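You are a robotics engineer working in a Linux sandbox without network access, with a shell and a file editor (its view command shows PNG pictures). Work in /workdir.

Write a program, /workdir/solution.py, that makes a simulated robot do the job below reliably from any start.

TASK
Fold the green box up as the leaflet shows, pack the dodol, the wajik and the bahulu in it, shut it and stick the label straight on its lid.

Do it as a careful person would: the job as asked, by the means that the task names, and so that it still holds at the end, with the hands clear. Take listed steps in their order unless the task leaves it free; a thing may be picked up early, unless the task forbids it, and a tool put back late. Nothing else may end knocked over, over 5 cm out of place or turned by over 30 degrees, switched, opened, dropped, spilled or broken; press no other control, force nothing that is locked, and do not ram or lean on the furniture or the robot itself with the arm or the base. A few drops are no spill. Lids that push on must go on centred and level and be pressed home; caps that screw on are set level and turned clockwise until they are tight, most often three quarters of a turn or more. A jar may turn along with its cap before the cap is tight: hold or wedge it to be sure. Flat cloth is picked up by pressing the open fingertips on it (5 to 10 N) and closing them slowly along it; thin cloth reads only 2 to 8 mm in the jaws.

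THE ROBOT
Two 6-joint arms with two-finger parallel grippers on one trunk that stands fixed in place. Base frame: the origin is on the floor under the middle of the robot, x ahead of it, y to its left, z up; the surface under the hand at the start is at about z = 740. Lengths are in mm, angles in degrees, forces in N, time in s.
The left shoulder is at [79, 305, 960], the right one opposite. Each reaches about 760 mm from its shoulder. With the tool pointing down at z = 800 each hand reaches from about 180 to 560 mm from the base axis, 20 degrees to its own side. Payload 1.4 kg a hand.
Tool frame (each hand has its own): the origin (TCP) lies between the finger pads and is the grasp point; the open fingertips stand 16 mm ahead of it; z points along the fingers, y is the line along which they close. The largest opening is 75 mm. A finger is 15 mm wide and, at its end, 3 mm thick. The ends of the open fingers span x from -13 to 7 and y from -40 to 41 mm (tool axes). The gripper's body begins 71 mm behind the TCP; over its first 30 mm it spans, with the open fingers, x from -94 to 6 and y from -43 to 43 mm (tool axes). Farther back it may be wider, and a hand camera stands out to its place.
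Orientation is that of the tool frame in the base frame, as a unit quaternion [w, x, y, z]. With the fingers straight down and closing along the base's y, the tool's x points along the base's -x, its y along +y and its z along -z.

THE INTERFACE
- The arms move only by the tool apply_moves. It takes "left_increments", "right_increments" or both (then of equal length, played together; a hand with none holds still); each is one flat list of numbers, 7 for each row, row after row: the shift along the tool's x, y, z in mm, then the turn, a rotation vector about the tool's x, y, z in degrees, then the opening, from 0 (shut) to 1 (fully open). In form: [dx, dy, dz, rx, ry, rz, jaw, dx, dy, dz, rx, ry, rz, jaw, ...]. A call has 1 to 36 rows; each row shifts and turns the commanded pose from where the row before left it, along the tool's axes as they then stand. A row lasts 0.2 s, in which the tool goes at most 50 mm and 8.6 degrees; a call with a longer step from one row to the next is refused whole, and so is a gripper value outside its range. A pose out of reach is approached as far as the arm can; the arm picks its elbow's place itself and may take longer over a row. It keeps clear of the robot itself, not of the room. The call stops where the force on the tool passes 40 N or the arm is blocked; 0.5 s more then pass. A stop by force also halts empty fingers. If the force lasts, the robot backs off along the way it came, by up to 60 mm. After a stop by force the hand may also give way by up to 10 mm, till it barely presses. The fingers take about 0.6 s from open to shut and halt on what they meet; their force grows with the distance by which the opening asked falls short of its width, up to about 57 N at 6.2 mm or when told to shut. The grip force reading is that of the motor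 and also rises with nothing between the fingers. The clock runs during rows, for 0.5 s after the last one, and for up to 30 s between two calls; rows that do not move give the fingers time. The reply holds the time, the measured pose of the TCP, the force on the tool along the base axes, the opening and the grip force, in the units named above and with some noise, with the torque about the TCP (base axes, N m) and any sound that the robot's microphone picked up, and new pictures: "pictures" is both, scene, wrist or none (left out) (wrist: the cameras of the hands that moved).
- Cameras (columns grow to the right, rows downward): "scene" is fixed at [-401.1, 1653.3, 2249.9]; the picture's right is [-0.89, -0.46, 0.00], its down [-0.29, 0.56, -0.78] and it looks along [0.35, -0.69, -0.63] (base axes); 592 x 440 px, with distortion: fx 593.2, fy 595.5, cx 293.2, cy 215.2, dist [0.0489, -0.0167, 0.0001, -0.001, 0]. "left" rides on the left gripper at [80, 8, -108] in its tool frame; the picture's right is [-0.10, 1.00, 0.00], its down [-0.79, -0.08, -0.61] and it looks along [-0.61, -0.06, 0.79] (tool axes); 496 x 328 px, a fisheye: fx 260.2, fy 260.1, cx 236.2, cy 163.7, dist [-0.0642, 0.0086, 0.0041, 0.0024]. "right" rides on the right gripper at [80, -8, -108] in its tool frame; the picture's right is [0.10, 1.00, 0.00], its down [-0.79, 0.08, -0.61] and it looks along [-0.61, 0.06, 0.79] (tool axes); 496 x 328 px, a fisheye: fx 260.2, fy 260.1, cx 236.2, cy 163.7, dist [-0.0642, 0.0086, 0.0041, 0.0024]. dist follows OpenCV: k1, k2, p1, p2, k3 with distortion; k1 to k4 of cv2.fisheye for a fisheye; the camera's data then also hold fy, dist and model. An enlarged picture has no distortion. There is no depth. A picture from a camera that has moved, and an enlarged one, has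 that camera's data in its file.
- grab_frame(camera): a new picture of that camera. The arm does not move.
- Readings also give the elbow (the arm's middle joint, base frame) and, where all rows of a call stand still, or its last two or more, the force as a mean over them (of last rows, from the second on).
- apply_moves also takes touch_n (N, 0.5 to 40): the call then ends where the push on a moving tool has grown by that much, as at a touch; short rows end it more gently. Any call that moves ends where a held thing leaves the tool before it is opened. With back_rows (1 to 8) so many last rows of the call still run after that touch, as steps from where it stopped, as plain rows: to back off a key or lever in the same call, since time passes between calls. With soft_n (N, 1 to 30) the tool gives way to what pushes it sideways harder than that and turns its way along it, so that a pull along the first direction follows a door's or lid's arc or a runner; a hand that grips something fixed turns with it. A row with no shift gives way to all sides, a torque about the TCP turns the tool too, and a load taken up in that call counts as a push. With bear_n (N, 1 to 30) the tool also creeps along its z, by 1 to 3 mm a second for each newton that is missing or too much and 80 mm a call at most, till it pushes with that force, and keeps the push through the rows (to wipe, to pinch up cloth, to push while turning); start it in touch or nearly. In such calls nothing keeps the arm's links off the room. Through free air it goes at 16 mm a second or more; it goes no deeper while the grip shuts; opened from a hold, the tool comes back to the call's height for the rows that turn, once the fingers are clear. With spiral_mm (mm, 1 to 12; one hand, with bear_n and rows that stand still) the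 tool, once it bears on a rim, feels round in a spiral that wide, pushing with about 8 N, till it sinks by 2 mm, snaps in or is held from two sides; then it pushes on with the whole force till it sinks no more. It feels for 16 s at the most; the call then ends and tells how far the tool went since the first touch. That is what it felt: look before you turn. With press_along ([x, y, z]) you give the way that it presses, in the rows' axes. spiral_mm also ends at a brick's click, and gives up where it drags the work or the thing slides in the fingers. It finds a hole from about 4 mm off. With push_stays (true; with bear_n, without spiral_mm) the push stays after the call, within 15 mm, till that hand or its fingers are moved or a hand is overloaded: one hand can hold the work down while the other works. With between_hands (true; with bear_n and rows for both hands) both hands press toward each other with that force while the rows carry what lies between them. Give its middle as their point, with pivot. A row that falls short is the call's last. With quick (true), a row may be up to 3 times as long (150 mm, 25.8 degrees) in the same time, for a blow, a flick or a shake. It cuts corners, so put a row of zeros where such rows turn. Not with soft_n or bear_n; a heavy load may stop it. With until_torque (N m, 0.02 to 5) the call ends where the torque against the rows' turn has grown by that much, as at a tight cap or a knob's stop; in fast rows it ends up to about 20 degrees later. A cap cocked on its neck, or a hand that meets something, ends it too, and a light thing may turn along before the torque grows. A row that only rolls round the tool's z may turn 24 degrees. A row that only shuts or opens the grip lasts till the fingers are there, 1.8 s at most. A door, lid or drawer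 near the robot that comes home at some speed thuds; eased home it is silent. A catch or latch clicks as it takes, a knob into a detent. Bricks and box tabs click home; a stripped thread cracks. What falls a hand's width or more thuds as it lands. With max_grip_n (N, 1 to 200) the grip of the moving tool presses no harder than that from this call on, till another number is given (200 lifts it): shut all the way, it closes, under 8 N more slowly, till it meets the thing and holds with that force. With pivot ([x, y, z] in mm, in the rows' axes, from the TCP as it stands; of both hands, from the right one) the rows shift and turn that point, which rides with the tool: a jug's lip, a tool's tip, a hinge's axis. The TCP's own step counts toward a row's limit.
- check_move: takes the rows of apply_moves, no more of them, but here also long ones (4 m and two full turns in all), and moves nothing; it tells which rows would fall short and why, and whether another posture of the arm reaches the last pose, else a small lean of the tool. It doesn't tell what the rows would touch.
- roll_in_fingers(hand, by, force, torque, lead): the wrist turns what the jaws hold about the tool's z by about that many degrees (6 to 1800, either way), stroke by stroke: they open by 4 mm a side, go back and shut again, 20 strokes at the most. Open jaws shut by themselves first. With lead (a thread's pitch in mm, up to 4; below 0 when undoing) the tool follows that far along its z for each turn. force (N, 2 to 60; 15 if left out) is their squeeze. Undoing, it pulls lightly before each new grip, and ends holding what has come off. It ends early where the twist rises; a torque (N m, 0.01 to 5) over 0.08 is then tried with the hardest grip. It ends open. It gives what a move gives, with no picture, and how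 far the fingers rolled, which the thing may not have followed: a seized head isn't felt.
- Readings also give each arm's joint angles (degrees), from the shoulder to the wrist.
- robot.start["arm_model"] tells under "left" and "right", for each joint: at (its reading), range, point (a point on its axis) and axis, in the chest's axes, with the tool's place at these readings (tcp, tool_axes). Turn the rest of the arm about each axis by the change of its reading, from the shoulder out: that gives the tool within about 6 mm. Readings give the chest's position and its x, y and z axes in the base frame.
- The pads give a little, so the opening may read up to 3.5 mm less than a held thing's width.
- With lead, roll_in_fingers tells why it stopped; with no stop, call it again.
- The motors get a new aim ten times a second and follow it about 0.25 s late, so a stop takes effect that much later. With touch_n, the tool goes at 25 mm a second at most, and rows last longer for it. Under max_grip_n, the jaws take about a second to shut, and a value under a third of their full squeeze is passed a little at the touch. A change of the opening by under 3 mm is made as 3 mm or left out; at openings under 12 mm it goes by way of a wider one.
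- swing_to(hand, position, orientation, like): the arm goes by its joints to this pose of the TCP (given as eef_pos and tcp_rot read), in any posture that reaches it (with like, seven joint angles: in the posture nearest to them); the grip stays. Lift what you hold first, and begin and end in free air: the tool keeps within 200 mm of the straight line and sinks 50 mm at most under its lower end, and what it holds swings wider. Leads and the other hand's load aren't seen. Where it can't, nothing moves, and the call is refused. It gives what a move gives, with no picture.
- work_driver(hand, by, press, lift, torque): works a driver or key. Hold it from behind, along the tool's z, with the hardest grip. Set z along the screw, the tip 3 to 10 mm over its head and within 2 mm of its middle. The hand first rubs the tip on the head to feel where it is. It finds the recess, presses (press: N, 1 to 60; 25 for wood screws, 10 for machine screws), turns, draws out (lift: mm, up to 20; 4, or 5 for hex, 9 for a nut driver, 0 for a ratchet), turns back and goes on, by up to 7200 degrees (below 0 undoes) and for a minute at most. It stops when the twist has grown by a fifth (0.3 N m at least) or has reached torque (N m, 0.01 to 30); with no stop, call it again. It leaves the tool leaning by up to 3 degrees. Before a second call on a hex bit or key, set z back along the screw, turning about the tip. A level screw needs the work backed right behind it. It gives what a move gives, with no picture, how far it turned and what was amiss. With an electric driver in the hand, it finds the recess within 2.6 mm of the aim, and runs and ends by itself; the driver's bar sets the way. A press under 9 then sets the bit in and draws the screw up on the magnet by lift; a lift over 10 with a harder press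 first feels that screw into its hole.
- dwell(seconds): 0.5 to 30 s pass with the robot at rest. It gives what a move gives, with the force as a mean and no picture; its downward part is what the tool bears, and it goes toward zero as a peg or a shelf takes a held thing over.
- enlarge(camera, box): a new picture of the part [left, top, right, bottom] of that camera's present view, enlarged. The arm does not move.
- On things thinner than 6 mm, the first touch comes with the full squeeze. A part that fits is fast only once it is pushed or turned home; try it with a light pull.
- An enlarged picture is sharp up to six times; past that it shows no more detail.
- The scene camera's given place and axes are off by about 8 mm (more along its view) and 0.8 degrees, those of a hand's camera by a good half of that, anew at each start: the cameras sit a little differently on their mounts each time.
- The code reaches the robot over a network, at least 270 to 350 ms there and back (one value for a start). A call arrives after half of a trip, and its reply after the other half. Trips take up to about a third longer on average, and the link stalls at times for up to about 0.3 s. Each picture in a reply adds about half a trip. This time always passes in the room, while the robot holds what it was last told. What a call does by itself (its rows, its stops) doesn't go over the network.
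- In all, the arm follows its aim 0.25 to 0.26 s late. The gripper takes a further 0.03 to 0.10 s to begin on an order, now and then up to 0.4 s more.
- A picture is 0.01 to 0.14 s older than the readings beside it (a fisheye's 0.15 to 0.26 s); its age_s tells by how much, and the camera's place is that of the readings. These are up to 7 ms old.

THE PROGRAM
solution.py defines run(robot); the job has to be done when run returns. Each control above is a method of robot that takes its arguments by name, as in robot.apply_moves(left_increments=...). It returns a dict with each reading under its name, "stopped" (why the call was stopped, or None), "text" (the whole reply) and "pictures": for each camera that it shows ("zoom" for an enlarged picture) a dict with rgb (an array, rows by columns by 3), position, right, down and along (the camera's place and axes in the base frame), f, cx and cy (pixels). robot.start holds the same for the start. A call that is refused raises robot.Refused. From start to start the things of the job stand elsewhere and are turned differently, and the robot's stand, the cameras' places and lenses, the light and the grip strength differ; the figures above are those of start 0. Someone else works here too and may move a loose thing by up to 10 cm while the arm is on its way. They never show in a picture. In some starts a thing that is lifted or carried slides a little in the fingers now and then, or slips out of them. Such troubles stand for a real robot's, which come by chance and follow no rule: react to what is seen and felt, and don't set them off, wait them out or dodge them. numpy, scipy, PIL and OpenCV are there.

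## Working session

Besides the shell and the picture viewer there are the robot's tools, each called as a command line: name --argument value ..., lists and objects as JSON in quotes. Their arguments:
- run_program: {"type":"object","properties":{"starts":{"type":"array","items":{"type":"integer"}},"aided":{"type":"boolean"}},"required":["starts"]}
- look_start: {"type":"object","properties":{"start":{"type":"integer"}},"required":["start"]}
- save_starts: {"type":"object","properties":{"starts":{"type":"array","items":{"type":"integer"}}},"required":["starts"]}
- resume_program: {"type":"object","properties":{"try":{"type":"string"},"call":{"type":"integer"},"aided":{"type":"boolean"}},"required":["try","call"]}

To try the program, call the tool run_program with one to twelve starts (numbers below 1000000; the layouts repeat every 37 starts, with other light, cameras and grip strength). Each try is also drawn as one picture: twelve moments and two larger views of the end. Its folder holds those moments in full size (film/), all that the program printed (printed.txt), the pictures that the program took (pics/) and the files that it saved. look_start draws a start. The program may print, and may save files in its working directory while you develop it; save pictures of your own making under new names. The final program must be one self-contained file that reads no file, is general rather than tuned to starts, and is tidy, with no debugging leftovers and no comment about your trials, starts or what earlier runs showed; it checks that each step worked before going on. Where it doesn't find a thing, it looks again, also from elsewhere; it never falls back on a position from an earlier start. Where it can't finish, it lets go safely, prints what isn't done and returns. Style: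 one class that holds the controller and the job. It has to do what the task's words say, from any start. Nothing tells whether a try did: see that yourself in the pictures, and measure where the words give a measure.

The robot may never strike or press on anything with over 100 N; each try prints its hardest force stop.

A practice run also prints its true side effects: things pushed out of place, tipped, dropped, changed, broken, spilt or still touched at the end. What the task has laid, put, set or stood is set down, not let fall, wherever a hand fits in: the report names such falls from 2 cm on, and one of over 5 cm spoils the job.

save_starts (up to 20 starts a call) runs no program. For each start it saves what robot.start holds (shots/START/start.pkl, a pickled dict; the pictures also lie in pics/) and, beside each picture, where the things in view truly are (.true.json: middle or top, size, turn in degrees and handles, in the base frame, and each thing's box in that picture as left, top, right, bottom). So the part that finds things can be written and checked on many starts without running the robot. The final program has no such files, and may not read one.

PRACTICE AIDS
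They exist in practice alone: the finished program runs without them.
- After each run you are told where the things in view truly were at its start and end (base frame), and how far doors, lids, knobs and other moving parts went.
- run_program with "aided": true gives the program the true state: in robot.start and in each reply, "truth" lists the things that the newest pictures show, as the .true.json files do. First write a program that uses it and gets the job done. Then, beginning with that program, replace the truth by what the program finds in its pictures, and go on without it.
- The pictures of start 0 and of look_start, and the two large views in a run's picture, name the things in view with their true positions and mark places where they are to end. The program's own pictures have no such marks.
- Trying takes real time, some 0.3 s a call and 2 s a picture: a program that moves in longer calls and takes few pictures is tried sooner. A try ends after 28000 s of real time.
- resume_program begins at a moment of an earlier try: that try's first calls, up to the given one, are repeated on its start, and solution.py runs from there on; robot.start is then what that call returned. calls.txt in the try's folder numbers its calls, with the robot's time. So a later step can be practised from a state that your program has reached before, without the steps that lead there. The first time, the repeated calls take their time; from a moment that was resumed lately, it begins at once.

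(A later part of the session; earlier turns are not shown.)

```bash
cd /workdir && cat src/00_head.py src/01_const.py src/10_arm.py
```

```text
"""Folds the gift box, packs the three sweets, shuts the lid and sticks the label on it.

Lengths are in mm, angles in degrees, forces in N. The box frame lies on the table under the
middle of the box's floor: x along the long side, y toward the lid, z up.
"""
from types import SimpleNamespace

import cv2
import numpy as np
from scipy.ndimage import map_coordinates
from scipy.sparse import coo_matrix
from scipy.sparse.csgraph import dijkstra
from scipy.spatial import cKDTree
from scipy.spatial.transform import Rotation

HANDS = ("left", "right")
OTHER = {"left": "right", "right": "left"}
SIDE = {"left": 1, "right": -1}
X, Y, Z = np.eye(3)
TABLE = 740.0
TIP = 17.3
OPEN = 75.0


def sin(a):
    return np.sin(np.radians(a))


def cos(a):
    return np.cos(np.radians(a))


def wrap(a):
    return (a + 180) % 360 - 180


def norm(v):
    return np.linalg.norm(v, axis=-1)


def unit(v):
    v = np.asarray(v, float)
    return v / np.maximum(norm(v), 1e-9)[..., None]


def dot(a, b):
    return (a * b).sum(-1)


def pose(turn=np.eye(3), place=(0, 0, 0)):
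    turn, place = np.asarray(turn, float), np.asarray(place, float)
    m = np.zeros(np.broadcast_shapes(turn.shape[:-2], place.shape[:-1]) + (4, 4))
    m[..., :3, :3], m[..., :3, 3], m[..., 3, 3] = turn, place, 1
    return m


def shift(*v):
    return pose(place=v[0] if len(v) == 1 else v)


def spin(axis, angle):
    """Rotation matrices about an axis, or about rotation vectors if the angle is 1."""
    vectors = np.asarray(angle, float)[..., None] * axis
    return Rotation.from_rotvec(vectors.reshape(-1, 3), degrees=True).as_matrix().reshape(*vectors.shape, 3)


def swing(point, axis, angle):
    """The motion that turns about a line."""
    turn = spin(np.asarray(axis, float), angle)
    return pose(turn, point - turn @ point)


def inv(m):
    turn = np.swapaxes(m[..., :3, :3], -1, -2)
    return pose(turn, -(turn @ m[..., :3, 3:])[..., 0])


def carry(m, points):
    return np.asarray(points, float) @ np.swapaxes(m[..., :3, :3], -1, -2) + (
        m[..., None, :3, 3] if np.ndim(points) > 1 else m[..., :3, 3])


def motion(v):
    """A pose from six numbers: rotation vector, shift."""
    return pose(spin(v[..., :3], 1.0), v[..., 3:6])


def six(m):
    turns = Rotation.from_matrix(m[..., :3, :3].reshape(-1, 3, 3)).as_rotvec(degrees=True)
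    return np.concatenate([turns.reshape(*m.shape[:-2], 3), m[..., :3, 3]], -1)


def planar(x, y, yaw, z=TABLE):
    return pose(spin(Z, yaw), np.stack(np.broadcast_arrays(x, y, z), -1))


def heading(m):
    return np.degrees(np.arctan2(m[..., 1, 0], m[..., 0, 0]))


def project(camera, points):
    """Pixels of points that are given in the camera's own frame."""
    off = np.hypot(points[..., 0], points[..., 1]) + 1e-9
    k = camera.get("dist")
    if camera.get("model") == "fisheye":
        t = np.arctan2(off, points[..., 2])
        s = t * t
        scale = t * (1 + s * (k[0] + s * (k[1] + s * (k[2] + s * k[3])))) / off
    else:
        scale = 1 / np.maximum(points[..., 2], 1e-3)
        if k is not None:
            s = np.minimum((off * scale) ** 2, 2)
            scale = scale * (1 + s * (k[0] + s * (k[1] + s * k[4])))
    return points[..., :2] * scale[..., None] * (camera["f"], camera.get("fy", camera["f"])) + (
        camera["cx"], camera["cy"])


def camera_pose(camera):
    axes = np.c_[camera["right"], camera["down"], camera["along"]]
    return pose(Rotation.from_matrix(axes).as_matrix(), camera["position"])


def sample(image, pixels, outside=np.nan):
    return map_coordinates(image, [pixels[..., 1], pixels[..., 0]], order=1, cval=outside)


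def dotted(line, gap):
    """Points spread along a polyline, and the line's direction at each."""
    points, ways = [], []
    for a, b in zip(line[:-1], line[1:]):
        n = int(norm(b - a) / gap + 0.3)
        points += [a + (b - a) * (k + 0.5) / n for k in range(n)]
        ways += [unit(b - a)] * n
    return np.reshape(points, (-1, line.shape[1])), np.reshape(ways, (-1, line.shape[1]))


def peak(score, offsets, reach):
    """For each row, the place and height of the best peak, nearer ones preferred."""
    score = np.nan_to_num(score)
    inner = score[:, 1:-1]
    is_peak = (inner >= score[:, :-2]) & (inner > score[:, 2:])
    best = (inner * is_peak * np.exp(-0.5 * (offsets[1:-1] / reach) ** 2)).argmax(1) + 1
    row = np.arange(len(best))
    a, b, c = score[row, best - 1], score[row, best], score[row, best + 1]
    fine = 0.5 * (a - c) / np.minimum(a - 2 * b + c, -1e-9)
    return offsets[best] + (offsets[1] - offsets[0]) * np.clip(fine, -1, 1), b * is_peak[row, best - 1]


# The blank, lying flat. Each panel: its parent, the way in which it extends from its crease,
# the crease's distance from the middle along that way, and its outline from crease end to crease end.
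HALF_CARD = 1.5
FLOOR_X, FLOOR_Y, WALL = 98.3, 54.1, 63.1
EAR = [(95, 57), (143, 58), (147, 62), (147, 100), (122, 114), (95, 115.2)]
MIDDLE_PANELS = {
    "front": ("floor", -Y, 54.1, [(-97, -54.1), (-97, -117.3), (-11, -117.3), (-7.5, -109.5), (0, -106.5),
                                  (7.5, -109.5), (11, -117.3), (97, -117.3), (97, -54.1)]),
    "back": ("floor", Y, 54.1, [(97, 54.1), (97, 117.2), (-97, 117.2), (-97, 54.1)]),
    "lid": ("back", Y, 117.2, [(88, 117.2), (88, 221.8), (-88, 221.8), (-88, 117.2)]),
    "tuck": ("lid", Y, 221.8, [(83.5, 221.8), (83.5, 262), (81, 271), (75, 277), (67, 280), (-67, 280),
                               (-75, 277), (-81, 271), (-83.5, 262), (-83.5, 221.8)]),
}
SIDE_PANELS = {
    "front ear": ("front", 95, [(x, -y) for x, y in EAR[::-1]]),
    "back ear": ("back", 95, EAR),
    "outer": ("floor", 98.3, [(98.3, -55.5), (161.3, -55.5), (161.3, 55.5), (98.3, 55.5)]),
    "top": ("outer", 161.3, [(161.3, -53.5), (168.1, -53.5), (168.1, 53.5), (161.3, 53.5)]),
    "inner": ("top", 168.1, [(168.1, -51.5), (232, -49), (232, 49), (168.1, 51.5)]),
    "wing": ("lid", 87, [(87, 118), (100, 123), (115, 132), (130, 146), (143.5, 165), (143.5, 197), (87, 216.8)]),
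}
SLOT = [(89, 17), (89, 39.5), (94, 39.5), (94, 17), (89, 17)]

# The left gripper's outline as its camera sees it when it is open, from the fingertips.
GRIPPER_OUTLINE = [
    [(6.5, -62, -75), (7.4, -61.1, -71.3), (7.4, -55.1, -56.6), (7.1, -47.6, -38), (6.7, -44.4, -28.9),
     (6, -40.2, -1.3), (6, -37.5, -1.3), (-7.3, -37.5, -1.6), (-37.1, -37.5, -44.1), (-48.4, -37.5, -60.8)],
    [(-36.4, 37.5, -47.6), (-8.8, 37.5, -3.4), (6, 37.5, -1.3), (6, 40.2, -1.3), (7.2, 44.4, -29.9),
     (7.6, 49.8, -44), (7.1, 59.8, -67), (6.4, 60.6, -80.6)],
    [(2.3, -17.9, -88.6), (2.3, -1, -88.6)],
    [(8.4, 3.1, -81.7), (8.5, 21, -81.7)],
]

# For each joint: how far its motor and its gear give (degrees per N m), and its dead band from friction.
SOFTNESS = 1 / np.radians([80, 80, 80, 10, 10, 10])
GIVE = np.array([0.1, 0.03, 0.04, 0.25, 0.55, 0.4])
DEAD_BAND = np.array([0.22, 0.9, 0.62, 0.63, 0.48, 0.5])
# What is learnt about an arm: joint offsets, pose of its base, pose of its camera, give under load.
ARM_MEAN = np.r_[np.zeros(18), 0, 0, -0.1, 0.6, 0.9, 0]
ARM_SPREAD = np.r_[np.full(6, 3.0), 1, 1, 1, 15, 15, 8, 0.4, 0.4, 0.4, 4, 4, 6, 0.01, 0.2, 0.3, 0.5, 0.5, 0.5]
LOOK_NOISE = np.r_[np.full(3, 0.15), np.full(3, 0.7)]
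PLATE = (np.array([-150, -600, 801]), np.array([151, 600, 864]))

# A crease: its stiffness (N mm per degree and mm of length), the share of a bend that stays, the bend
# that springs back whole, and the time in which that part sets too while the bend is held.
CREASE, SET_SHARE, YIELD, CREEP = 0.04, 0.6, 15.0, 17.0
# Flaps that are lifted off the table: their length, and where along the crease they can be taken.
FLAPS = {"front": (63.2, (-72, -45, 45, 72)), "tuck": (58.2, (-48, 0, 48)),
         **{f"{h} inner": (60.0, (0,)) for h in HANDS}, **{f"{h} wing": (56.5, (181 * SIDE[h],)) for h in HANDS}}
HOLD, LEVER_PRESS = 17.0, 19.0


class Snag(Exception):
    """A step that did not go as planned."""


def to(goal=None, **more):
    """A waypoint: goal (pose of the fingertips), force, at (where it acts), jaw, step, rows, angles (of the box)."""
    return dict(more, goal=goal)


def aimed(along, x):
    """The turn of a hand with its fingers along a way and its camera toward x."""
    along = unit(along)
    x = unit(x - along * dot(along, np.asarray(x, float))[..., None])
    return np.stack(np.broadcast_arrays(x, np.cross(along, x), along), -1)


def placed(turn, place, at=(0, 0, 0)):
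    """The pose with this turn that puts the hand's point `at` on a place."""
    return pose(turn, place) @ shift(-np.asarray(at, float))


def choices(*lists):
    """All the combinations of some values, as one array for each list."""
    return [v.ravel() for v in np.meshgrid(*(np.asarray(v) for v in lists), indexing="ij")]


def uprights(tilts=(14, 28)):
    """Turns of a hand that points more or less down, and their tilts."""
    tilt, way, roll = choices((0, *tilts), range(0, 360, 45), range(0, 360, 45))
    tilt, way, roll = (v[(tilt > 0) | (way == 0)] for v in (tilt, way, roll))
    return spin(np.c_[cos(way), sin(way), 0 * way], tilt) @ spin(Z, roll) @ spin(Y, 180), tilt


def box_distance(points, low, high):
    gap = np.maximum(low - points, points - high)
    return norm(np.maximum(gap, 0)) + np.minimum(gap.max(-1), 0)


class Packer:
    """The controller of the two arms, and the job."""

    def __init__(self, robot):
        self.robot = robot
        self.reply = robot.start
        self.arms = {h: self.read_arm(h) for h in HANDS}
        self.build_blank()
        self.build_gripper()
        self.angles = dict.fromkeys(self.panels, 0.0)
        self.unsure = dict.fromkeys(list(self.panels)[1:], 0.2)
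        self.box_places = []
        self.touched = True
        self.looks = []
        self.obstacles = {}
        self.sweets = {}
        self.failures = {}
        self.table_edge = 0.0
        self.random = np.random.default_rng(0)
        for h in HANDS:
            self.resync(h)

    # ---------------------------------------------------------------- kinematics

    def read_arm(self, h):
        model = self.robot.start["arm_model"][h]
        used = [0, 1, 3, 4, 5, 6]
        chest = np.array(self.robot.start["chest position"]).round(-1)
        a = SimpleNamespace(at=np.array(model["at"])[used], range=np.array(model["range"])[used],
                            points=np.array(model["point"])[used] + chest,
                            axes=unit(np.array(model["axis"])[used]))
        a.tool = pose(Rotation.from_matrix(np.transpose(model["tool_axes"])).as_matrix(),
                      model["tcp"] + chest) @ shift(0, 0, TIP)
        a.cross = np.cross(np.eye(3), a.axes[:, None])
        a.wrist = a.points[5] + a.axes[5] * dot(a.points[4] - a.points[5], a.axes[5])
        a.ahead = np.cross(a.axes[1], Z) * np.sign(dot(np.cross(a.axes[1], Z), a.points[1] - a.points[0]))
        a.mount = inv(self.read_pose(h)) @ camera_pose(self.robot.start["pictures"][h])
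        a.learnt, a.mean, a.weight = ARM_MEAN.copy(), ARM_MEAN.copy(), np.diag(ARM_SPREAD ** -2.0)
        a.jaw, a.load = self.reply[h + "_grip_width"], 0
        return a

    def read_pose(self, h):
        w, x, y, z = self.reply[h + "_tcp_rot"]
        return pose(Rotation.from_quat([x, y, z, w]).as_matrix(), self.reply[h + "_eef_pos"]) @ shift(0, 0, TIP)

    @staticmethod
    def chain(a, q):
        """Fingertip poses, joint points and joint axes for rows of joint angles."""
        turn, place = np.broadcast_to(np.eye(3), q.shape[:-1] + (3, 3)), np.zeros(3)
        s, c = sin(q - a.at)[..., None, None], cos(q - a.at)[..., None, None]
        points, axes = [], []
        for i, k in enumerate(a.cross):
            axes.append(turn @ a.axes[i])
            points.append(turn @ a.points[i] + place)
            turn = turn @ (np.eye(3) + s[..., i, :, :] * k + (1 - c[..., i, :, :]) * (k @ k))
            place = points[-1] - turn @ a.points[i]
        return pose(turn, place) @ a.tool, np.stack(points, -2), np.stack(axes, -2)

    def solve(self, a, goal):
        """Joint angles for fingertip poses, and how many degrees they stay within the arm's reach."""
        def signed(u, v, axis):
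            return np.degrees(np.arctan2(dot(np.cross(u, v), axis), dot(u, v) - dot(u, axis) * dot(v, axis)))

        def flat(v, ahead=a.ahead):
            return dot(v, ahead) + 1j * v[..., 2]

        wrist = goal[..., :3, :3] @ carry(inv(a.tool), a.wrist) + goal[..., :3, 3]
        ahead = unit((wrist - a.points[0]) * (1, 1, 0))
        roll = goal[..., :3, :3] @ (a.tool[:3, :3].T @ a.axes[5])
        pitch = np.angle(flat(roll, ahead) / flat(a.axes[5]))
        upper, fore = flat(a.points[2] - a.points[1]), flat(a.points[3] - a.points[2])
        reach = (flat(wrist - a.points[0], ahead) - flat(a.points[1] - a.points[0])
                 - flat(a.wrist - a.points[3]) * np.exp(1j * pitch))
        inner = (abs(reach) ** 2 - abs(upper) ** 2 - abs(fore) ** 2) / (2 * abs(upper * fore))
        elbow = -np.arccos(np.clip(inner, -1, 1)) - np.angle(fore / upper)
        shoulder = np.angle(reach / (upper + fore * np.exp(1j * elbow)))
        sense = a.axes[1:4] @ np.cross(a.ahead, Z)
        q = np.zeros(goal.shape[:-2] + (6,)) + a.at
        q[..., 0] += signed(a.ahead, ahead, a.axes[0])
        q[..., 1:4] += np.degrees(np.stack([shoulder, elbow, pitch - shoulder - elbow], -1)) * np.sign(sense)
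        q[..., 3] = wrap(q[..., 3])
        axes = self.chain(a, q)[2]
        q[..., 4] += signed(axes[..., 5, :], roll, axes[..., 4, :])
        tool, _, axes = self.chain(a, q)
        q[..., 5] = wrap(q[..., 5] + signed(tool[..., :3, 0], goal[..., :3, 0], axes[..., 5, :]))
        spare = np.minimum(q - a.range[:, 0], a.range[:, 1] - q).min(-1)
        return q, np.minimum(np.minimum(spare, 162 - q[..., 2]), (0.95 - inner) * 200)

    def torques(self, a, q, force=None, at=None):
        """Joint torques (N m): of the arm's own weight, or of a force at a point of the hand."""
        tool, points, axes = self.chain(a, q)
        if force is not None:
            point = (tool[..., :3, :3] @ at[..., None])[..., 0] + tool[..., :3, 3]
            return dot(np.cross(point[..., None, :] - points, force[..., None, :]), axes) / 1000
        masses = ((1.2, points[..., 1:3, :].mean(-2), 1), (1.0, points[..., 2:4, :].mean(-2), 2),
                  (0.4, points[..., 4, :], 3), (1.0, carry(tool, (-40, 0, -126)), 5))
        return sum(dot(np.cross(centre[..., None, :] - points, -9.81 * mass * Z), axes) * (np.arange(6) <= link)
                   for mass, centre, link in masses) / 1000

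    @staticmethod
    def base(a, learnt):
        return shift(a.points[0]) @ motion(learnt[6:12]) @ shift(-a.points[0])

    def true_pose(self, a, q, learnt):
        """Where the fingertips truly are when the motors of the unloaded arm read q."""
        return self.base(a, learnt) @ self.chain(a, q + learnt[:6] + learnt[18:] * self.torques(a, q))[0]

    def motor_angles(self, h, goal):
        """The readings at which the fingertips truly are at these poses, and the reach to spare."""
        a = self.arms[h]
        true, spare = self.solve(a, inv(self.base(a, a.learnt)) @ goal)
        q = true - a.learnt[:6]
        q = q - a.learnt[18:] * self.torques(a, q)
        return q, np.minimum(spare, np.minimum(q - a.range[:, 0], a.range[:, 1] - q).min(-1))

    def joints(self, h):
        """The joint angles as read, less what the arm gives under the force that it exerts."""
        a = self.arms[h]
        q = self.solve(a, self.read_pose(h))[0]
        return q - GIVE * self.torques(a, q, a.force, a.contact)

    def where(self, h):
        """The true pose of the fingertips now."""
        return self.true_pose(self.arms[h], self.joints(h), self.arms[h].learnt)

    def width(self, h):
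        return self.reply[h + "_grip_width"]

    # ---------------------------------------------------------------- moving

    def resync(self, h):
        """Takes the hand's present pose for what it was last told."""
        a = self.arms[h]
        a.force, a.contact, a.sense = np.zeros(3), np.zeros(3), np.zeros(6)
        a.told, a.q, a.goal = self.read_pose(h), self.joints(h), self.where(h)

    def expand(self, h, ways, step):
        """Rows (pose, force, contact point, jaw) that lead the hand through the waypoints."""
        a = self.arms[h]
        goal, force, contact, jaw, rows = a.goal, a.force, a.contact, a.jaw, []
        for way in ways if isinstance(ways, list) else [ways]:
            way = way if isinstance(way, dict) else to(way)
            end = goal if way["goal"] is None else way["goal"]
            end_force, end_contact = (np.asarray(way.get(k, v), float) for k, v in (("force", force), ("at", contact)))
            turn, line = six(inv(goal) @ end)[:3], end[:3, 3] - goal[:3, 3]
            if abs(way.get("jaw", jaw) - jaw) >= 3 or way.get("jaw") in (0, OPEN):
                jaw = way["jaw"]
            n = max(way.get("rows", 1), int(np.ceil(max(norm(line) / way.get("step", step), norm(turn) / 7.5) - 1e-6)))
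            for t in np.arange(1, n + 1) / n:
                rows.append((pose(goal[:3, :3] @ spin(turn, t), goal[:3, 3] + line * t),
                             force + (end_force - force) * t, contact + (end_contact - contact) * t, jaw))
            goal, force, contact = end, end_force, end_contact
        return rows

    def move(self, plans, step=30, **options):
        """Leads one hand or both through their waypoints, allowing for friction and for the soft joints."""
        plans = {h: self.expand(h, ways, step) for h, ways in plans.items()}
        solved = {}
        for h, rows in plans.items():
            goals, forces, contacts, _ = map(np.array, zip(*rows))
            q, spare = self.motor_angles(h, goals)
            if spare.min() < -1.5:
                raise Snag(f"the {h} hand can't reach there")
            solved[h] = q, self.torques(self.arms[h], q, forces, contacts)
        orders = {}
        for h, (q, push) in solved.items():
            a, orders[h] = self.arms[h], []
            for angles, torque, row in zip(q, push, plans[h]):
                a.sense = np.clip(a.sense + (angles - a.q) / 0.25, -1, 1)
                a.q, (a.goal, a.force, a.contact, a.jaw) = angles, row
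                orders[h].append((angles + DEAD_BAND * a.sense + torque * (SOFTNESS + GIVE), a.jaw))
        self.send(orders, **options)

    def settle(self, *hands, times=2, within=1.0):
        """Nudges the joints that friction has left off their aim."""
        for _ in range(times):
            orders = {}
            for h in hands:
                a = self.arms[h]
                if norm(a.goal[:3, 3] - self.where(h)[:3, 3]) < within:
                    continue
                off = a.q - self.joints(h)
                further = np.where(off * a.sense > 0, a.sense + off / DEAD_BAND, np.sign(off))
                a.sense = np.where(abs(off) > (0.08, 0.08, 0.08, 0.2, 0.2, 0.3), further, a.sense)
                push = self.torques(a, a.q, a.force, a.contact)
                orders[h] = [(a.q + DEAD_BAND * a.sense + push * (SOFTNESS + GIVE), a.jaw)]
            if orders:
                self.send(orders)

    def lack(self, h):
        """By what share the force that the hand meets is greater than the force allowed for."""
        a = self.arms[h]
        give = self.torques(a, a.q, a.force, a.contact) * (SOFTNESS + GIVE) / DEAD_BAND
        return give @ ((a.q - self.joints(h)) / DEAD_BAND) / (give @ give + 1)

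    def send(self, orders, **options):
        """Turns rows of joint angles into the robot's steps and plays them."""
        count = max(map(len, orders.values()))
        poses, rows = {}, {h: [] for h in orders}
        for h in orders:
            a = self.arms[h]
            orders[h] += orders[h][-1:] * (count - len(orders[h]))
            q = np.clip([order[0] for order in orders[h]], a.range[:, 0] + 0.4, a.range[:, 1] - 0.4)
            poses[h] = np.concatenate([a.told[None], self.chain(a, q)[0]]) @ shift(0, 0, -TIP)
        steps = {h: six(inv(p[:-1]) @ p[1:]) for h, p in poses.items()}
        for i in range(count):
            n = 1 + int(max(max(norm(s[i, :3]) / 8.5, norm(s[i, 3:]) / 49) for s in steps.values()))
            for h in orders:
                parts = motion(steps[h][i] * np.arange(n + 1)[:, None] / n)
                rows[h] += [[*d[3:], *d[:3], orders[h][i][1] / OPEN] for d in six(inv(parts[:-1]) @ parts[1:])]
        for h in orders:
            self.arms[h].told = poses[h][-1] @ shift(0, 0, TIP)
        for i in range(0, len(rows[h]), 36):
            self.reply = self.robot.apply_moves(
                **{h + "_increments": np.ravel(r[i:i + 36]).tolist() for h, r in rows.items()}, **options)
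            fault = self.reply["stopped"] or next((k + str(v) for k, v in self.reply.items() if "out of reach" in k), None)
            if fault:
                for h in orders:
                    self.resync(h)
                raise Snag("the arm stopped: " + fault)

    def wait(self, seconds):
        self.reply = self.robot.dwell(seconds=seconds)
```

```bash
cd /workdir && cat src/15_room.py src/30_plan.py
```

```text
    # ---------------------------------------------------------------- clearance

    def build_gripper(self):
        """Balls (x, y, z, radius) that fill the shut fingers and the rest of the left hand."""
        finger, rim = [], []
        for depth in (2, 7, 13, 20, 28, 37, 47, 58, 70):
            r = np.interp(depth, (0, 28, 66), (1.5, 3.6, 11.5))
            back = -6.5 - 0.85 * depth + r
            row = np.linspace(back, 6.5 - r, 2 + int((6 - back) / max(2 * r, 11)))
            finger += [(x, r, -depth, r) for x in row]
            rim += [depth in (2, 37, 70) and x in (row[0], row[-1]) for x in row]
        palm = [(x, y, -96, 14) for x in (-80, -56, -32, -8) for y in (-30, -10, 10, 30)]
        rest = [(-44, 0, z, 31) for z in (-136, -161, -186)] + [(x, 5, -142, 7) for x in (0, 20, 40, 60)] + [(86, 8, -135, 16)]
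        self.fingers = np.vstack([finger, np.array(finger) * (1, -1, 1, 1)])
        self.hand = np.vstack([self.fingers, palm, rest])
        self.radii = np.r_[self.hand[:, 3], 31, 29, 35, 35, [32] * 5]
        self.rim = np.flatnonzero(rim * 2 + [abs(ball[1]) > 20 for ball in palm] + [True] * (len(rest) + 9))

    def hand_balls(self, h, goal, jaw):
        """Centres of the balls that fill a hand."""
        opening = np.sign(self.hand[:, 1]) * (np.arange(len(self.hand)) < len(self.fingers))
        return carry(goal, self.hand[:, :3] * (1, SIDE[h], 1)
                     + Y * (opening * SIDE[h] * np.asarray(jaw)[..., None] / 2)[..., None])

    def balls(self, h, q, jaw):
        """Centres of the balls that fill an arm, in its own reckoning."""
        tool, points, axes = self.chain(self.arms[h], q)
        wrist = carry(tool, (-44, 0, -183))
        out = unit(points[..., 4, :] - wrist)
        more = [wrist + out * 45, wrist + out * 68] + [points[..., 3, :] + axes[..., 3, :] * d for d in (12, -12)]
        more += [points[..., 3, :] + (points[..., 2, :] - points[..., 3, :]) * t for t in np.linspace(0.2, 1, 5)]
        return np.concatenate([self.hand_balls(h, tool, jaw), np.stack(more, -2)], -2)

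    def true_balls(self, h, q, jaw):
        a = self.arms[h]
        return carry(self.base(a, a.learnt), self.balls(h, q + a.learnt[:6] + a.learnt[18:] * self.torques(a, q), jaw))

    def body(self, h, q, jaw, push=0):
        """An arm's balls as the robot reckons them from its orders, and as they truly are."""
        return np.stack([self.balls(h, q + push * (SOFTNESS + GIVE), jaw), self.true_balls(h, q, jaw)], -3)

    def stance(self, h):
        a = self.arms[h]
        return self.body(h, a.q, a.jaw, self.torques(a, a.q, a.force, a.contact))

    def slabs(self, angles=None, place=np.eye(4)):
        """The panels of the box that stand off the table, as slabs (pose, low corner, high corner)."""
        return {name: (place @ fold, np.r_[panel.outline.min(0), 0], np.r_[panel.outline.max(0), 2 * HALF_CARD])
                for (name, panel), fold in zip(self.panels.items(), self.folded(angles).values())
                if (panel.outline @ fold[2, :2]).max() + fold[2, 3] > 8}

    def box_slabs(self):
        return self.slabs(place=self.box) if self.box_places else {}

    def gap(self, centres, slabs, touch=()):
        """What balls have to spare from slabs. The fingers may come nearer, and may touch some."""
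        is_finger = np.arange(centres.shape[-2]) < len(self.fingers)
        spare, gaps = self.radii[:len(is_finger)] + np.where(is_finger, 2, 7), np.full(centres.shape[:-2], 99.0)
        for name, (place, low, high) in slabs.items():
            first = len(self.fingers) if name in touch else 0
            distance = box_distance(carry(inv(place), centres[..., first:, :]), low, high)
            gaps = np.minimum(gaps, (distance - spare[first:]).min(-1))
        return gaps

    def room(self, body, touch=()):
        """What an arm has to spare from the robot's trunk, the table and the things that stand about."""
        true, count = body[..., 1, :, :], len(self.fingers)
        trunk = (box_distance(body[..., self.rim, :], *PLATE) - self.radii[self.rim]).min(-1) - (25, 8)
        above = true[..., 2] - self.radii - TABLE
        table = np.minimum(above[..., count:].min(-1) - 7, np.where(above[..., :count].min(-1) < -4, -9, 99))
        return np.minimum(np.minimum(trunk.min(-1), table), self.gap(true, self.obstacles, touch))

    def apart(self, one, other):
        """What two arms have to spare from each other."""
        p, q, radii = one[..., self.rim, :], other[..., self.rim, :], self.radii[self.rim]
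        square = dot(p, p)[..., None] + dot(q, q)[..., None, :] - 2 * p @ np.swapaxes(q, -1, -2)
        return ((np.sqrt(np.maximum(square, 0)) - radii - radii[:, None]).min((-1, -2)) - (29, 12)).min(-1)

    def between(self, a, start, end, step=38):
        """Rows of joint angles that lead evenly from one posture to another."""
        poses = self.chain(a, np.linspace(start, end, 9))[0]
        steps = six(inv(poses[:-1]) @ poses[1:])
        count = int(8 * max(norm(steps[:, 3:]).max() / step, norm(steps[:, :3]).max() / 8)) + 1
        return np.linspace(start, end, count + 1)[1:]

    def route(self, h, goal, jaw):
        """Rows of joint angles that take a hand to a pose through free air, or None."""
        a, other = self.arms[h], self.stance(OTHER[h])
        slabs = self.box_slabs()
        end = self.motor_angles(h, goal)[0]

        def room(q):
            body = self.body(h, np.stack([q, q], 1), np.array([jaw, a.jaw]))
            true = body[..., 1, :, :]
            return np.min([self.room(body), self.apart(body, other), self.gap(true, slabs) - a.load,
                           true[..., 2].min(-1) - TABLE - 12 - a.load], (0, 2))

        first, last = room(np.array([a.q, end]))
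        lifts = [(0, 0), (0, 50), (50, 0), (50, 50), (50, 120), (120, 50), (120, 120), (200, 200)]
        tries = [[shift(0, 0, up) @ p for p, up in zip((a.goal, goal), ups) if up] for ups in lifts]
        tries += [[a.goal @ shift(0, 0, -back), goal @ shift(0, 0, -back)] for back in (40, 90)]
        for _ in range(60):
            via = shift(self.random.normal(0, 70, 3) + (0, 40 * SIDE[h], 110))
            tries.append([shift(0, 0, 40) @ a.goal, via @ a.goal, via @ goal, shift(0, 0, 40) @ goal][self.random.integers(2):])
        for vias in tries:
            stops, spare = self.motor_angles(h, np.array([*vias, goal]))
            if spare[:-1].min(initial=9) < 0:
                continue
            path = np.vstack([self.between(a, p, q, 19) for p, q in zip([a.q, *stops], stops)])
            need = np.minimum(first + np.arange(len(path)) * 2, last + np.arange(len(path))[::-1] * 2) - 1.5
            if (room(path) >= np.minimum(need, 12)).all():
                return np.vstack([self.between(a, p, q) for p, q in zip([a.q, *stops], stops)])
        return None

    def travel(self, h, goal, jaw=None):
        a = self.arms[h]
        jaw = a.jaw if jaw is None else jaw
        path = self.route(h, goal, jaw)
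        if path is None:
            raise Snag(f"the {h} hand has no free way")
        orders = []
        for q in path:
            a.sense, a.q = np.clip(a.sense + (q - a.q) / 0.25, -1, 1), q
            orders.append((q + DEAD_BAND * a.sense, jaw))
        a.goal, a.jaw, a.force = goal, jaw, np.zeros(3)
        self.send({h: orders})

    def park(self, h):
        goal = pose(aimed(-Z, (-1, -0.3 * SIDE[h], 0)), (260, 420 * SIDE[h], 930))
        if norm(self.arms[h].goal[:3, 3] - goal[:3, 3]) > 40:
            self.travel(h, goal)

    def reach(self, h, goal, jaw=None, body=None):
        """Brings a hand to a pose, with the other one out of the way of it and of its work."""
        jaw = self.arms[h].jaw if jaw is None else jaw
        body = self.body(h, self.motor_angles(h, goal)[0], jaw) if body is None else body
        if self.apart(body, self.stance(OTHER[h])).min() < 25 or self.route(h, goal, jaw) is None:
            self.park(OTHER[h])
        self.travel(h, goal, jaw)

    # ---------------------------------------------------------------- choosing how to do a step

    def step(self, title, run, costs, touch=(), held=False, **phases):
        """A step in the box frame. Its waypoints hold one pose for each of its variants."""
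        last = dict(force=np.zeros(3), at=np.zeros(3), angles={})
        for way in sum(phases.values(), []):
            way.update({k: v for k, v in last.items() if way.get(k) is None})
            last = {k: way[k] for k in ("goal", "jaw", "force", "at", "angles")}
        ways = sum(phases.values(), [])
        ways = ways[:1] + [b for a, b in zip(ways, ways[1:]) if b["goal"] is not a["goal"] or b["jaw"] != a["jaw"]]
        s = SimpleNamespace(title=title, run=run, phases=phases, touch=touch, held=held, holders=None, variety=2 + 4 * held, disturbs=(),
                            goals=np.stack([way["goal"] for way in ways], 1),
                            slabs=[self.slabs(way["angles"]) for way in ways],
                            jaws=np.array([way["jaw"] for way in ways], float),
                            forces=np.array([way["force"] for way in ways], float),
                            at=np.stack([np.broadcast_to(way["at"], (len(costs), 3)) for way in ways], 1))
        s.gaps = {h: np.min([self.gap(self.hand_balls(h, s.goals[:, k], s.jaws[k]), slabs, touch)
                             for k, slabs in enumerate(s.slabs)], 0) for h in HANDS}
        s.costs = {h: costs - np.minimum(s.gaps[h], 8) for h in HANDS}
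        return s

    def holders(self, step):
        """The ways in which shut fingers can press the box to the table while a step is done."""
        if step.holders is None:
            spots = [(x, y, 2 * HALF_CARD) for x in (-70, -35, 0, 35, 70) for y in (-25, 25)]
            for h in HANDS:
                if not any(h + " outer" in slabs for slabs in step.slabs):
                    spots += [(-SIDE[h] * x, y, 2 * HALF_CARD) for x in (122, 143) for y in (-35, 0, 35)]
                elif self.flap_angle(h + " inner") > 165 and h + " outer" not in step.touch:
                    spots += [(-SIDE[h] * 95, y, WALL + 2 * HALF_CARD) for y in (-35, -10, 15)]
            turns, tilts = uprights()
            k, spot = choices(range(len(turns)), range(len(spots)))
            places = np.array(spots)[spot]
            corners = np.array([(-6.5, 0, 0), (6, 0, 0), (0, 2.7, 0), (0, -2.7, 0)])
            at = corners[(turns[k, 2] @ corners.T).argmin(1)] * (tilts[k, None] > 0)
            goals, on_top = placed(turns[k], places, at), places[:, 2] > WALL
            slabs = {(name, slab[0].round().tobytes()): slab for s in step.slabs[::2] for name, slab in s.items()}
            gaps = self.gap(self.hand_balls("left", shift(Z * 12 * on_top[:, None]) @ goals, 0), slabs)
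            good = gaps > 2
            costs = tilts[k] / 5 * (1 + 2 * on_top) + 4 * on_top + abs(places[:, 1]) / 14 - np.minimum(gaps, 8)
            step.holders = SimpleNamespace(
                variety=12, touch=(), goals=np.stack([shift(0, 0, 35) @ goals, goals], 1)[good],
                slabs=[step.slabs[0], slabs], jaws=np.zeros(2), forces=np.array([0 * Z, -HOLD * Z]),
                at=np.stack([at, at], 1)[good], gaps=dict.fromkeys(HANDS, gaps[good]), costs=dict.fromkeys(HANDS, costs[good]))
        return step.holders

    def variants(self, step, h, place, margin, count, away=None):
        """Some of the variants of a step that a hand can do with the box at a place, the best first."""
        index = np.flatnonzero(step.gaps[h] > 0)
        for keys in ([0], [len(step.jaws) // 2, -1], slice(None)):
            if not len(index):
                return []
            q, spare = self.motor_angles(h, place @ step.goals[index][:, keys])
            good = (spare.min(1) > 2 + margin / 2) & (abs(np.diff(q, axis=1)).max((1, 2), initial=0) < 200)
            index, q, spare = index[good], q[good], spare[good].min(1)
        costs = step.costs[h][index] - np.minimum(spare, 10)
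        ranks = costs + self.random.uniform(0, step.variety, len(costs))
        if away is not None:
            ranks -= np.minimum(norm(carry(place @ step.goals[index, 1], (-30, 0, -110)) - away), 300) / 6
        order, found = np.argsort(ranks), []
        for part in np.split(order, range(count, len(order), count))[:4]:
            if len(found) >= count / 2 or not len(part):
                break
            push = self.torques(self.arms[h], q[part], step.forces @ place[:3, :3].T, step.at[index[part]])
            body = self.body(h, q[part], step.jaws, push)
            room = self.room(body, step.touch).min(1)
            arm = carry(inv(place), body[:, :, 1, len(self.hand):])
            for k, slabs in enumerate(step.slabs):
                for frame, low, high in slabs.values():
                    room = np.minimum(room, box_distance(carry(inv(frame), arm[:, k]), low, high).min(1) - 42)
            found += [SimpleNamespace(step=step, hand=h, index=index[v], body=body[i], holder=None,
                                      cost=costs[v] - min(room[i], 15)) for i, v in enumerate(part) if room[i] > margin]
        return sorted(found, key=lambda job: job.cost)

    def arrange(self, step, place, margin=0):
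        """The best way to do a step with the box at a place, or None."""
        jobs = []
        for h in HANDS:
            found = self.variants(step, h, place, margin, 12)[:12]
            if found and step.held:
                middle = np.mean([job.body[:, 1, len(self.fingers):len(self.hand)] for job in found], (0, 1, 2))
                holders = self.variants(self.holders(step), OTHER[h], place, margin, 40, middle)[:40]
                if not holders:
                    continue
                bodies = np.array([holder.body[1] for holder in holders])[:, None]
                for job in found:
                    gaps = self.apart(job.body[::3], bodies).min(1)
                    costs = np.array([holder.cost for holder in holders]) - np.minimum(gaps, 25) + 99 * (gaps < margin)
                    job.holder, job.cost = holders[costs.argmin()], job.cost + costs.min()
                found = [job for job in found if self.apart(job.body[:, None], job.holder.body).min() > margin]
            jobs += found
        return min(jobs, key=lambda job: job.cost, default=None)

    def prospects(self, step, places):
        """For many places of the box, the reach that the arms have to spare for a step at best."""
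        best = np.full(len(places), -99.0)
        for h in HANDS:
            index = self.random.permutation(np.flatnonzero(step.gaps[h] > 0))[:30]
            k, v = choices(range(len(places)), index)
            spare, count = np.full(len(k), 99.0), len(step.jaws)
            for key in (count * 2 // 3, 0, count // 2, count - 1):
                if len(k):
                    goals = places[k] @ step.goals[v, key]
                    trunk = box_distance(carry(goals, self.hand[-8:, :3]), *PLATE).min(-1) - 45
                    spare = np.min([spare, self.motor_angles(h, goals)[1], trunk], 0)
                    k, v, spare = k[spare > 4], v[spare > 4], spare[spare > 4]
            np.maximum.at(best, k, spare)
        return best

    # ---------------------------------------------------------------- doing a step

    def begin(self, job):
        """Brings the hands to a step, with a last look at the box from where it is done."""
        h, holder, planned = job.hand, job.holder, self.box
        self.reach(h, planned @ job.step.goals[job.index, 0], job.step.jaws[0], job.body)
        view = self.shoot(h)
        fit = self.look(h, view=view)
        job.place = self.eye(view) @ inv(fit.eye) if fit else self.box
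        if norm(carry(job.place, self.edges.points) - carry(planned, self.edges.points)).max() > 25:
            raise Snag("the box is not where it was")
        if holder:
            above, goal = self.box @ holder.step.goals[holder.index]
            self.travel(holder.hand, above, 0)
            self.move({holder.hand: [shift(0, 0, 7) @ goal, to(goal, force=-3 * Z, at=holder.step.at[holder.index, 1], rows=2),
                                     to(force=-HOLD * Z, rows=2)]}, 15)
        self.touched = True

    def play(self, job, phase, scale=1.0, **options):
        """Does one phase of a step. The holder pushes back against half of the sideways force."""
        ways = [dict(way, goal=job.place @ way["goal"][job.index], force=job.place[:3, :3] @ way["force"] * scale,
                     at=np.broadcast_to(way["at"], (len(way["goal"]), 3))[job.index]) for way in job.step.phases[phase]]
        plans = {job.hand: ways}
        if job.holder:
            plans[job.holder.hand] = [to(force=-HOLD * Z - row[1] * (0.4, 0.4, 0)) for row in self.expand(job.hand, ways, 14)]
        self.move(plans, 14, **options)

    def bend(self, job, *phases, seconds=0):
        """Plays phases that bend creases, learns how stiff these are, and holds the last bend."""
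        scale = 1.0
        for phase in phases:
            self.play(job, phase, scale)
            scale = np.clip(scale * (1 + 0.8 * self.lack(job.hand)), 0.6, 1.7)
        self.move({job.hand: to(force=job.place[:3, :3] @ job.step.phases[phase][-1]["force"] * scale, rows=2)})
        if seconds:
            self.wait(seconds)
        return scale

    def end(self, job):
        if job.holder:
            h = job.holder.hand
            self.move({h: [to(force=0 * Z, rows=2), shift(0, 0, 40) @ self.arms[h].goal]})

    def recover(self, snag):
        """Lets go after a step that went wrong and draws both hands back."""
        print("trying again:", snag)
        for h in HANDS:
            a = self.arms[h]
            self.move({h: to(force=0 * Z, jaw=max(self.width(h), 30), rows=3)}, max_grip_n=200)
            self.resync(h)
            if a.goal[2, 3] < TABLE + 130:
                ways = [a.goal @ shift(0, 0, -50), shift(0, 0, 45) @ a.goal @ shift(0, 0, -30), shift(0, 0, 60) @ a.goal]
                spare = self.motor_angles(h, np.array(ways))[1]
                if spare.max() > 0:
                    self.move({h: ways[np.argmax(spare > 0)]}, 12)
        self.touched = True

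    # ---------------------------------------------------------------- moving the box

    def box_room(self, places):
        """What the box has to spare from each thing about it and from the table's edge, at these places."""
        poses = np.array(list(self.folded().values()))[self.edges.panel]
        points = (poses[:, :3, :3] @ self.edges.points[..., None])[..., 0] + poses[:, :3, 3]
        points = points[np.unique((points / 24).round(), axis=0, return_index=True)[1]]
        points = points[norm(np.maximum(abs(points[:, :2] - (0, 40)) - (70, 60), 0)) > 0].astype(np.float32)
        gaps = [box_distance(carry((inv(frame) @ places).astype(np.float32), points), *np.float32([low, high])).min(-1) - 12
                for frame, low, high in (*self.obstacles.values(), (np.eye(4), *PLATE))]
        floor = carry(places, np.c_[self.panels["floor"].outline, np.zeros(4)])
        weight = carry(places, points.mean(0))[..., 0]
        return np.stack([*gaps, floor[..., 0].min(-1) - self.table_edge + 25, weight - self.table_edge - 60], -1)

    def slide_map(self):
        """A grid of places for the box, how far it has to slide to each, and each one's predecessor on the way."""
        middle = np.array([0, 50 * cos(min(self.angles["back"], 90)), 0])
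        x, y, yaw = *carry(self.box, middle)[:2], heading(self.box)
        axes = (x + 20 * np.arange(-((x - 200) // 20), 1 + max(540 - x, 0) // 20),
                y + 20 * np.arange(-(max(y + 180, 0) // 20), 1 + max(180 - y, 0) // 20), yaw + 8.0 * np.arange(-16, 17))
        grid = np.stack(choices(*axes), -1)
        places, start = planar(*grid.T) @ shift(-middle), norm(grid - (x, y, yaw)).argmin()
        room = np.vstack([self.box_room(part) for part in np.array_split(places, 12)])
        free = np.flatnonzero((room >= np.minimum(room[start] - 2, 0)).all(1))
        room = room[free].min(1)
        i, j = cKDTree(grid[free] / (20, 20, 8)).query_pairs(1.8, output_type="ndarray").T
        lengths = norm((grid[free[i]] - grid[free[j]]) * (1, 1, 2)) * (1 + np.clip(12 - room[i], 0, 30) / 12)
        far, before = dijkstra(coo_matrix((lengths, (i, j)), (len(free),) * 2), False, np.searchsorted(free, start), True)
        return places[free], far + 3 * np.clip(15 - room, 0, 30), before

    def slide_job(self, grips, way):
        """The best of some grips with which a hand can take the box along a way, or along most of it."""
        jobs = []
        for job in grips:
            h, grip = job.hand, job.step.goals[job.index, -2]
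            q, spare = self.motor_angles(h, np.stack([way, shift(0, 0, 55) @ way]) @ grip)
            body = self.body(h, q[0], 40)
            jumps = abs(np.diff(q[0], axis=0, prepend=q[0, :1])).max(1)
            count = np.cumprod((spare.min(0) > 3) & (jumps < 100) & (self.room(body) > 0)).sum()
            if count > 1:
                jobs.append(SimpleNamespace(**{**vars(job), "body": np.concatenate([job.body, body[:count]]), "way": way[:count]}))
                if count == len(way):
                    break
        return max(jobs, key=lambda job: len(job.way), default=None)

    def shift_for(self, steps):
        """A job that slides the box to where some of these steps can be done, or toward such a place."""
        grips = sorted((job for step in self.handles() for h in HANDS for job in self.variants(step, h, self.box, 0, 30)),
                       key=lambda job: job.cost)
        if not grips:
            return None
        places, far, before = self.slide_map()
        some = np.flatnonzero(np.isfinite(far) & (before >= 0))
        some = some[np.argsort(self.random.exponential(1, len(some)) * (far[some] + 100) ** 2)[:260]]
        if not len(some):
            return None
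        spare = np.array([self.prospects(step, places[some]) for step in steps])
        aims = np.array([next(iter(step.after)) for step in steps])
        worth = sum(np.where(spare[aims == aim].max(0) > 4, 120 + 4 * np.minimum(spare[aims == aim].max(0), 20), 0) for aim in set(aims))
        jobs, tries = [], 0
        for k in np.argsort(far[some] - worth):
            hopeful = [step for step, margin in zip(steps, spare[:, k]) if margin > 4]
            tries += len(hopeful)
            if any(self.arrange(step, places[some[k]], 5) for step in hopeful):
                path = [some[k]]
                while before[path[0]] >= 0:
                    path.insert(0, before[path[0]])
                job = self.slide_job(grips, places[path])
                if job and len(job.way) == len(path):
                    return job
                jobs += [(len(path) - 1.3 * len(job.way), job)] if job else []
            if len(jobs) > 5 or tries > 150:
                break
        return min(jobs, key=lambda pair: pair[0])[1] if jobs else None

    def slide(self, job):
        self.begin(job)
        self.pinch(job)
        grip = job.step.phases["pinch"][-1]["goal"][job.index]
        self.move({job.hand: [to(place @ grip, force=-1.5 * Z) for place in job.way[1:]] + [to(rows=2)]}, 16)
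        job.place = job.way[-1]
        self.box_places.append(np.r_[job.place[:2, 3], heading(job.place)])
        self.adjust()
        self.play(job, "leave")
```

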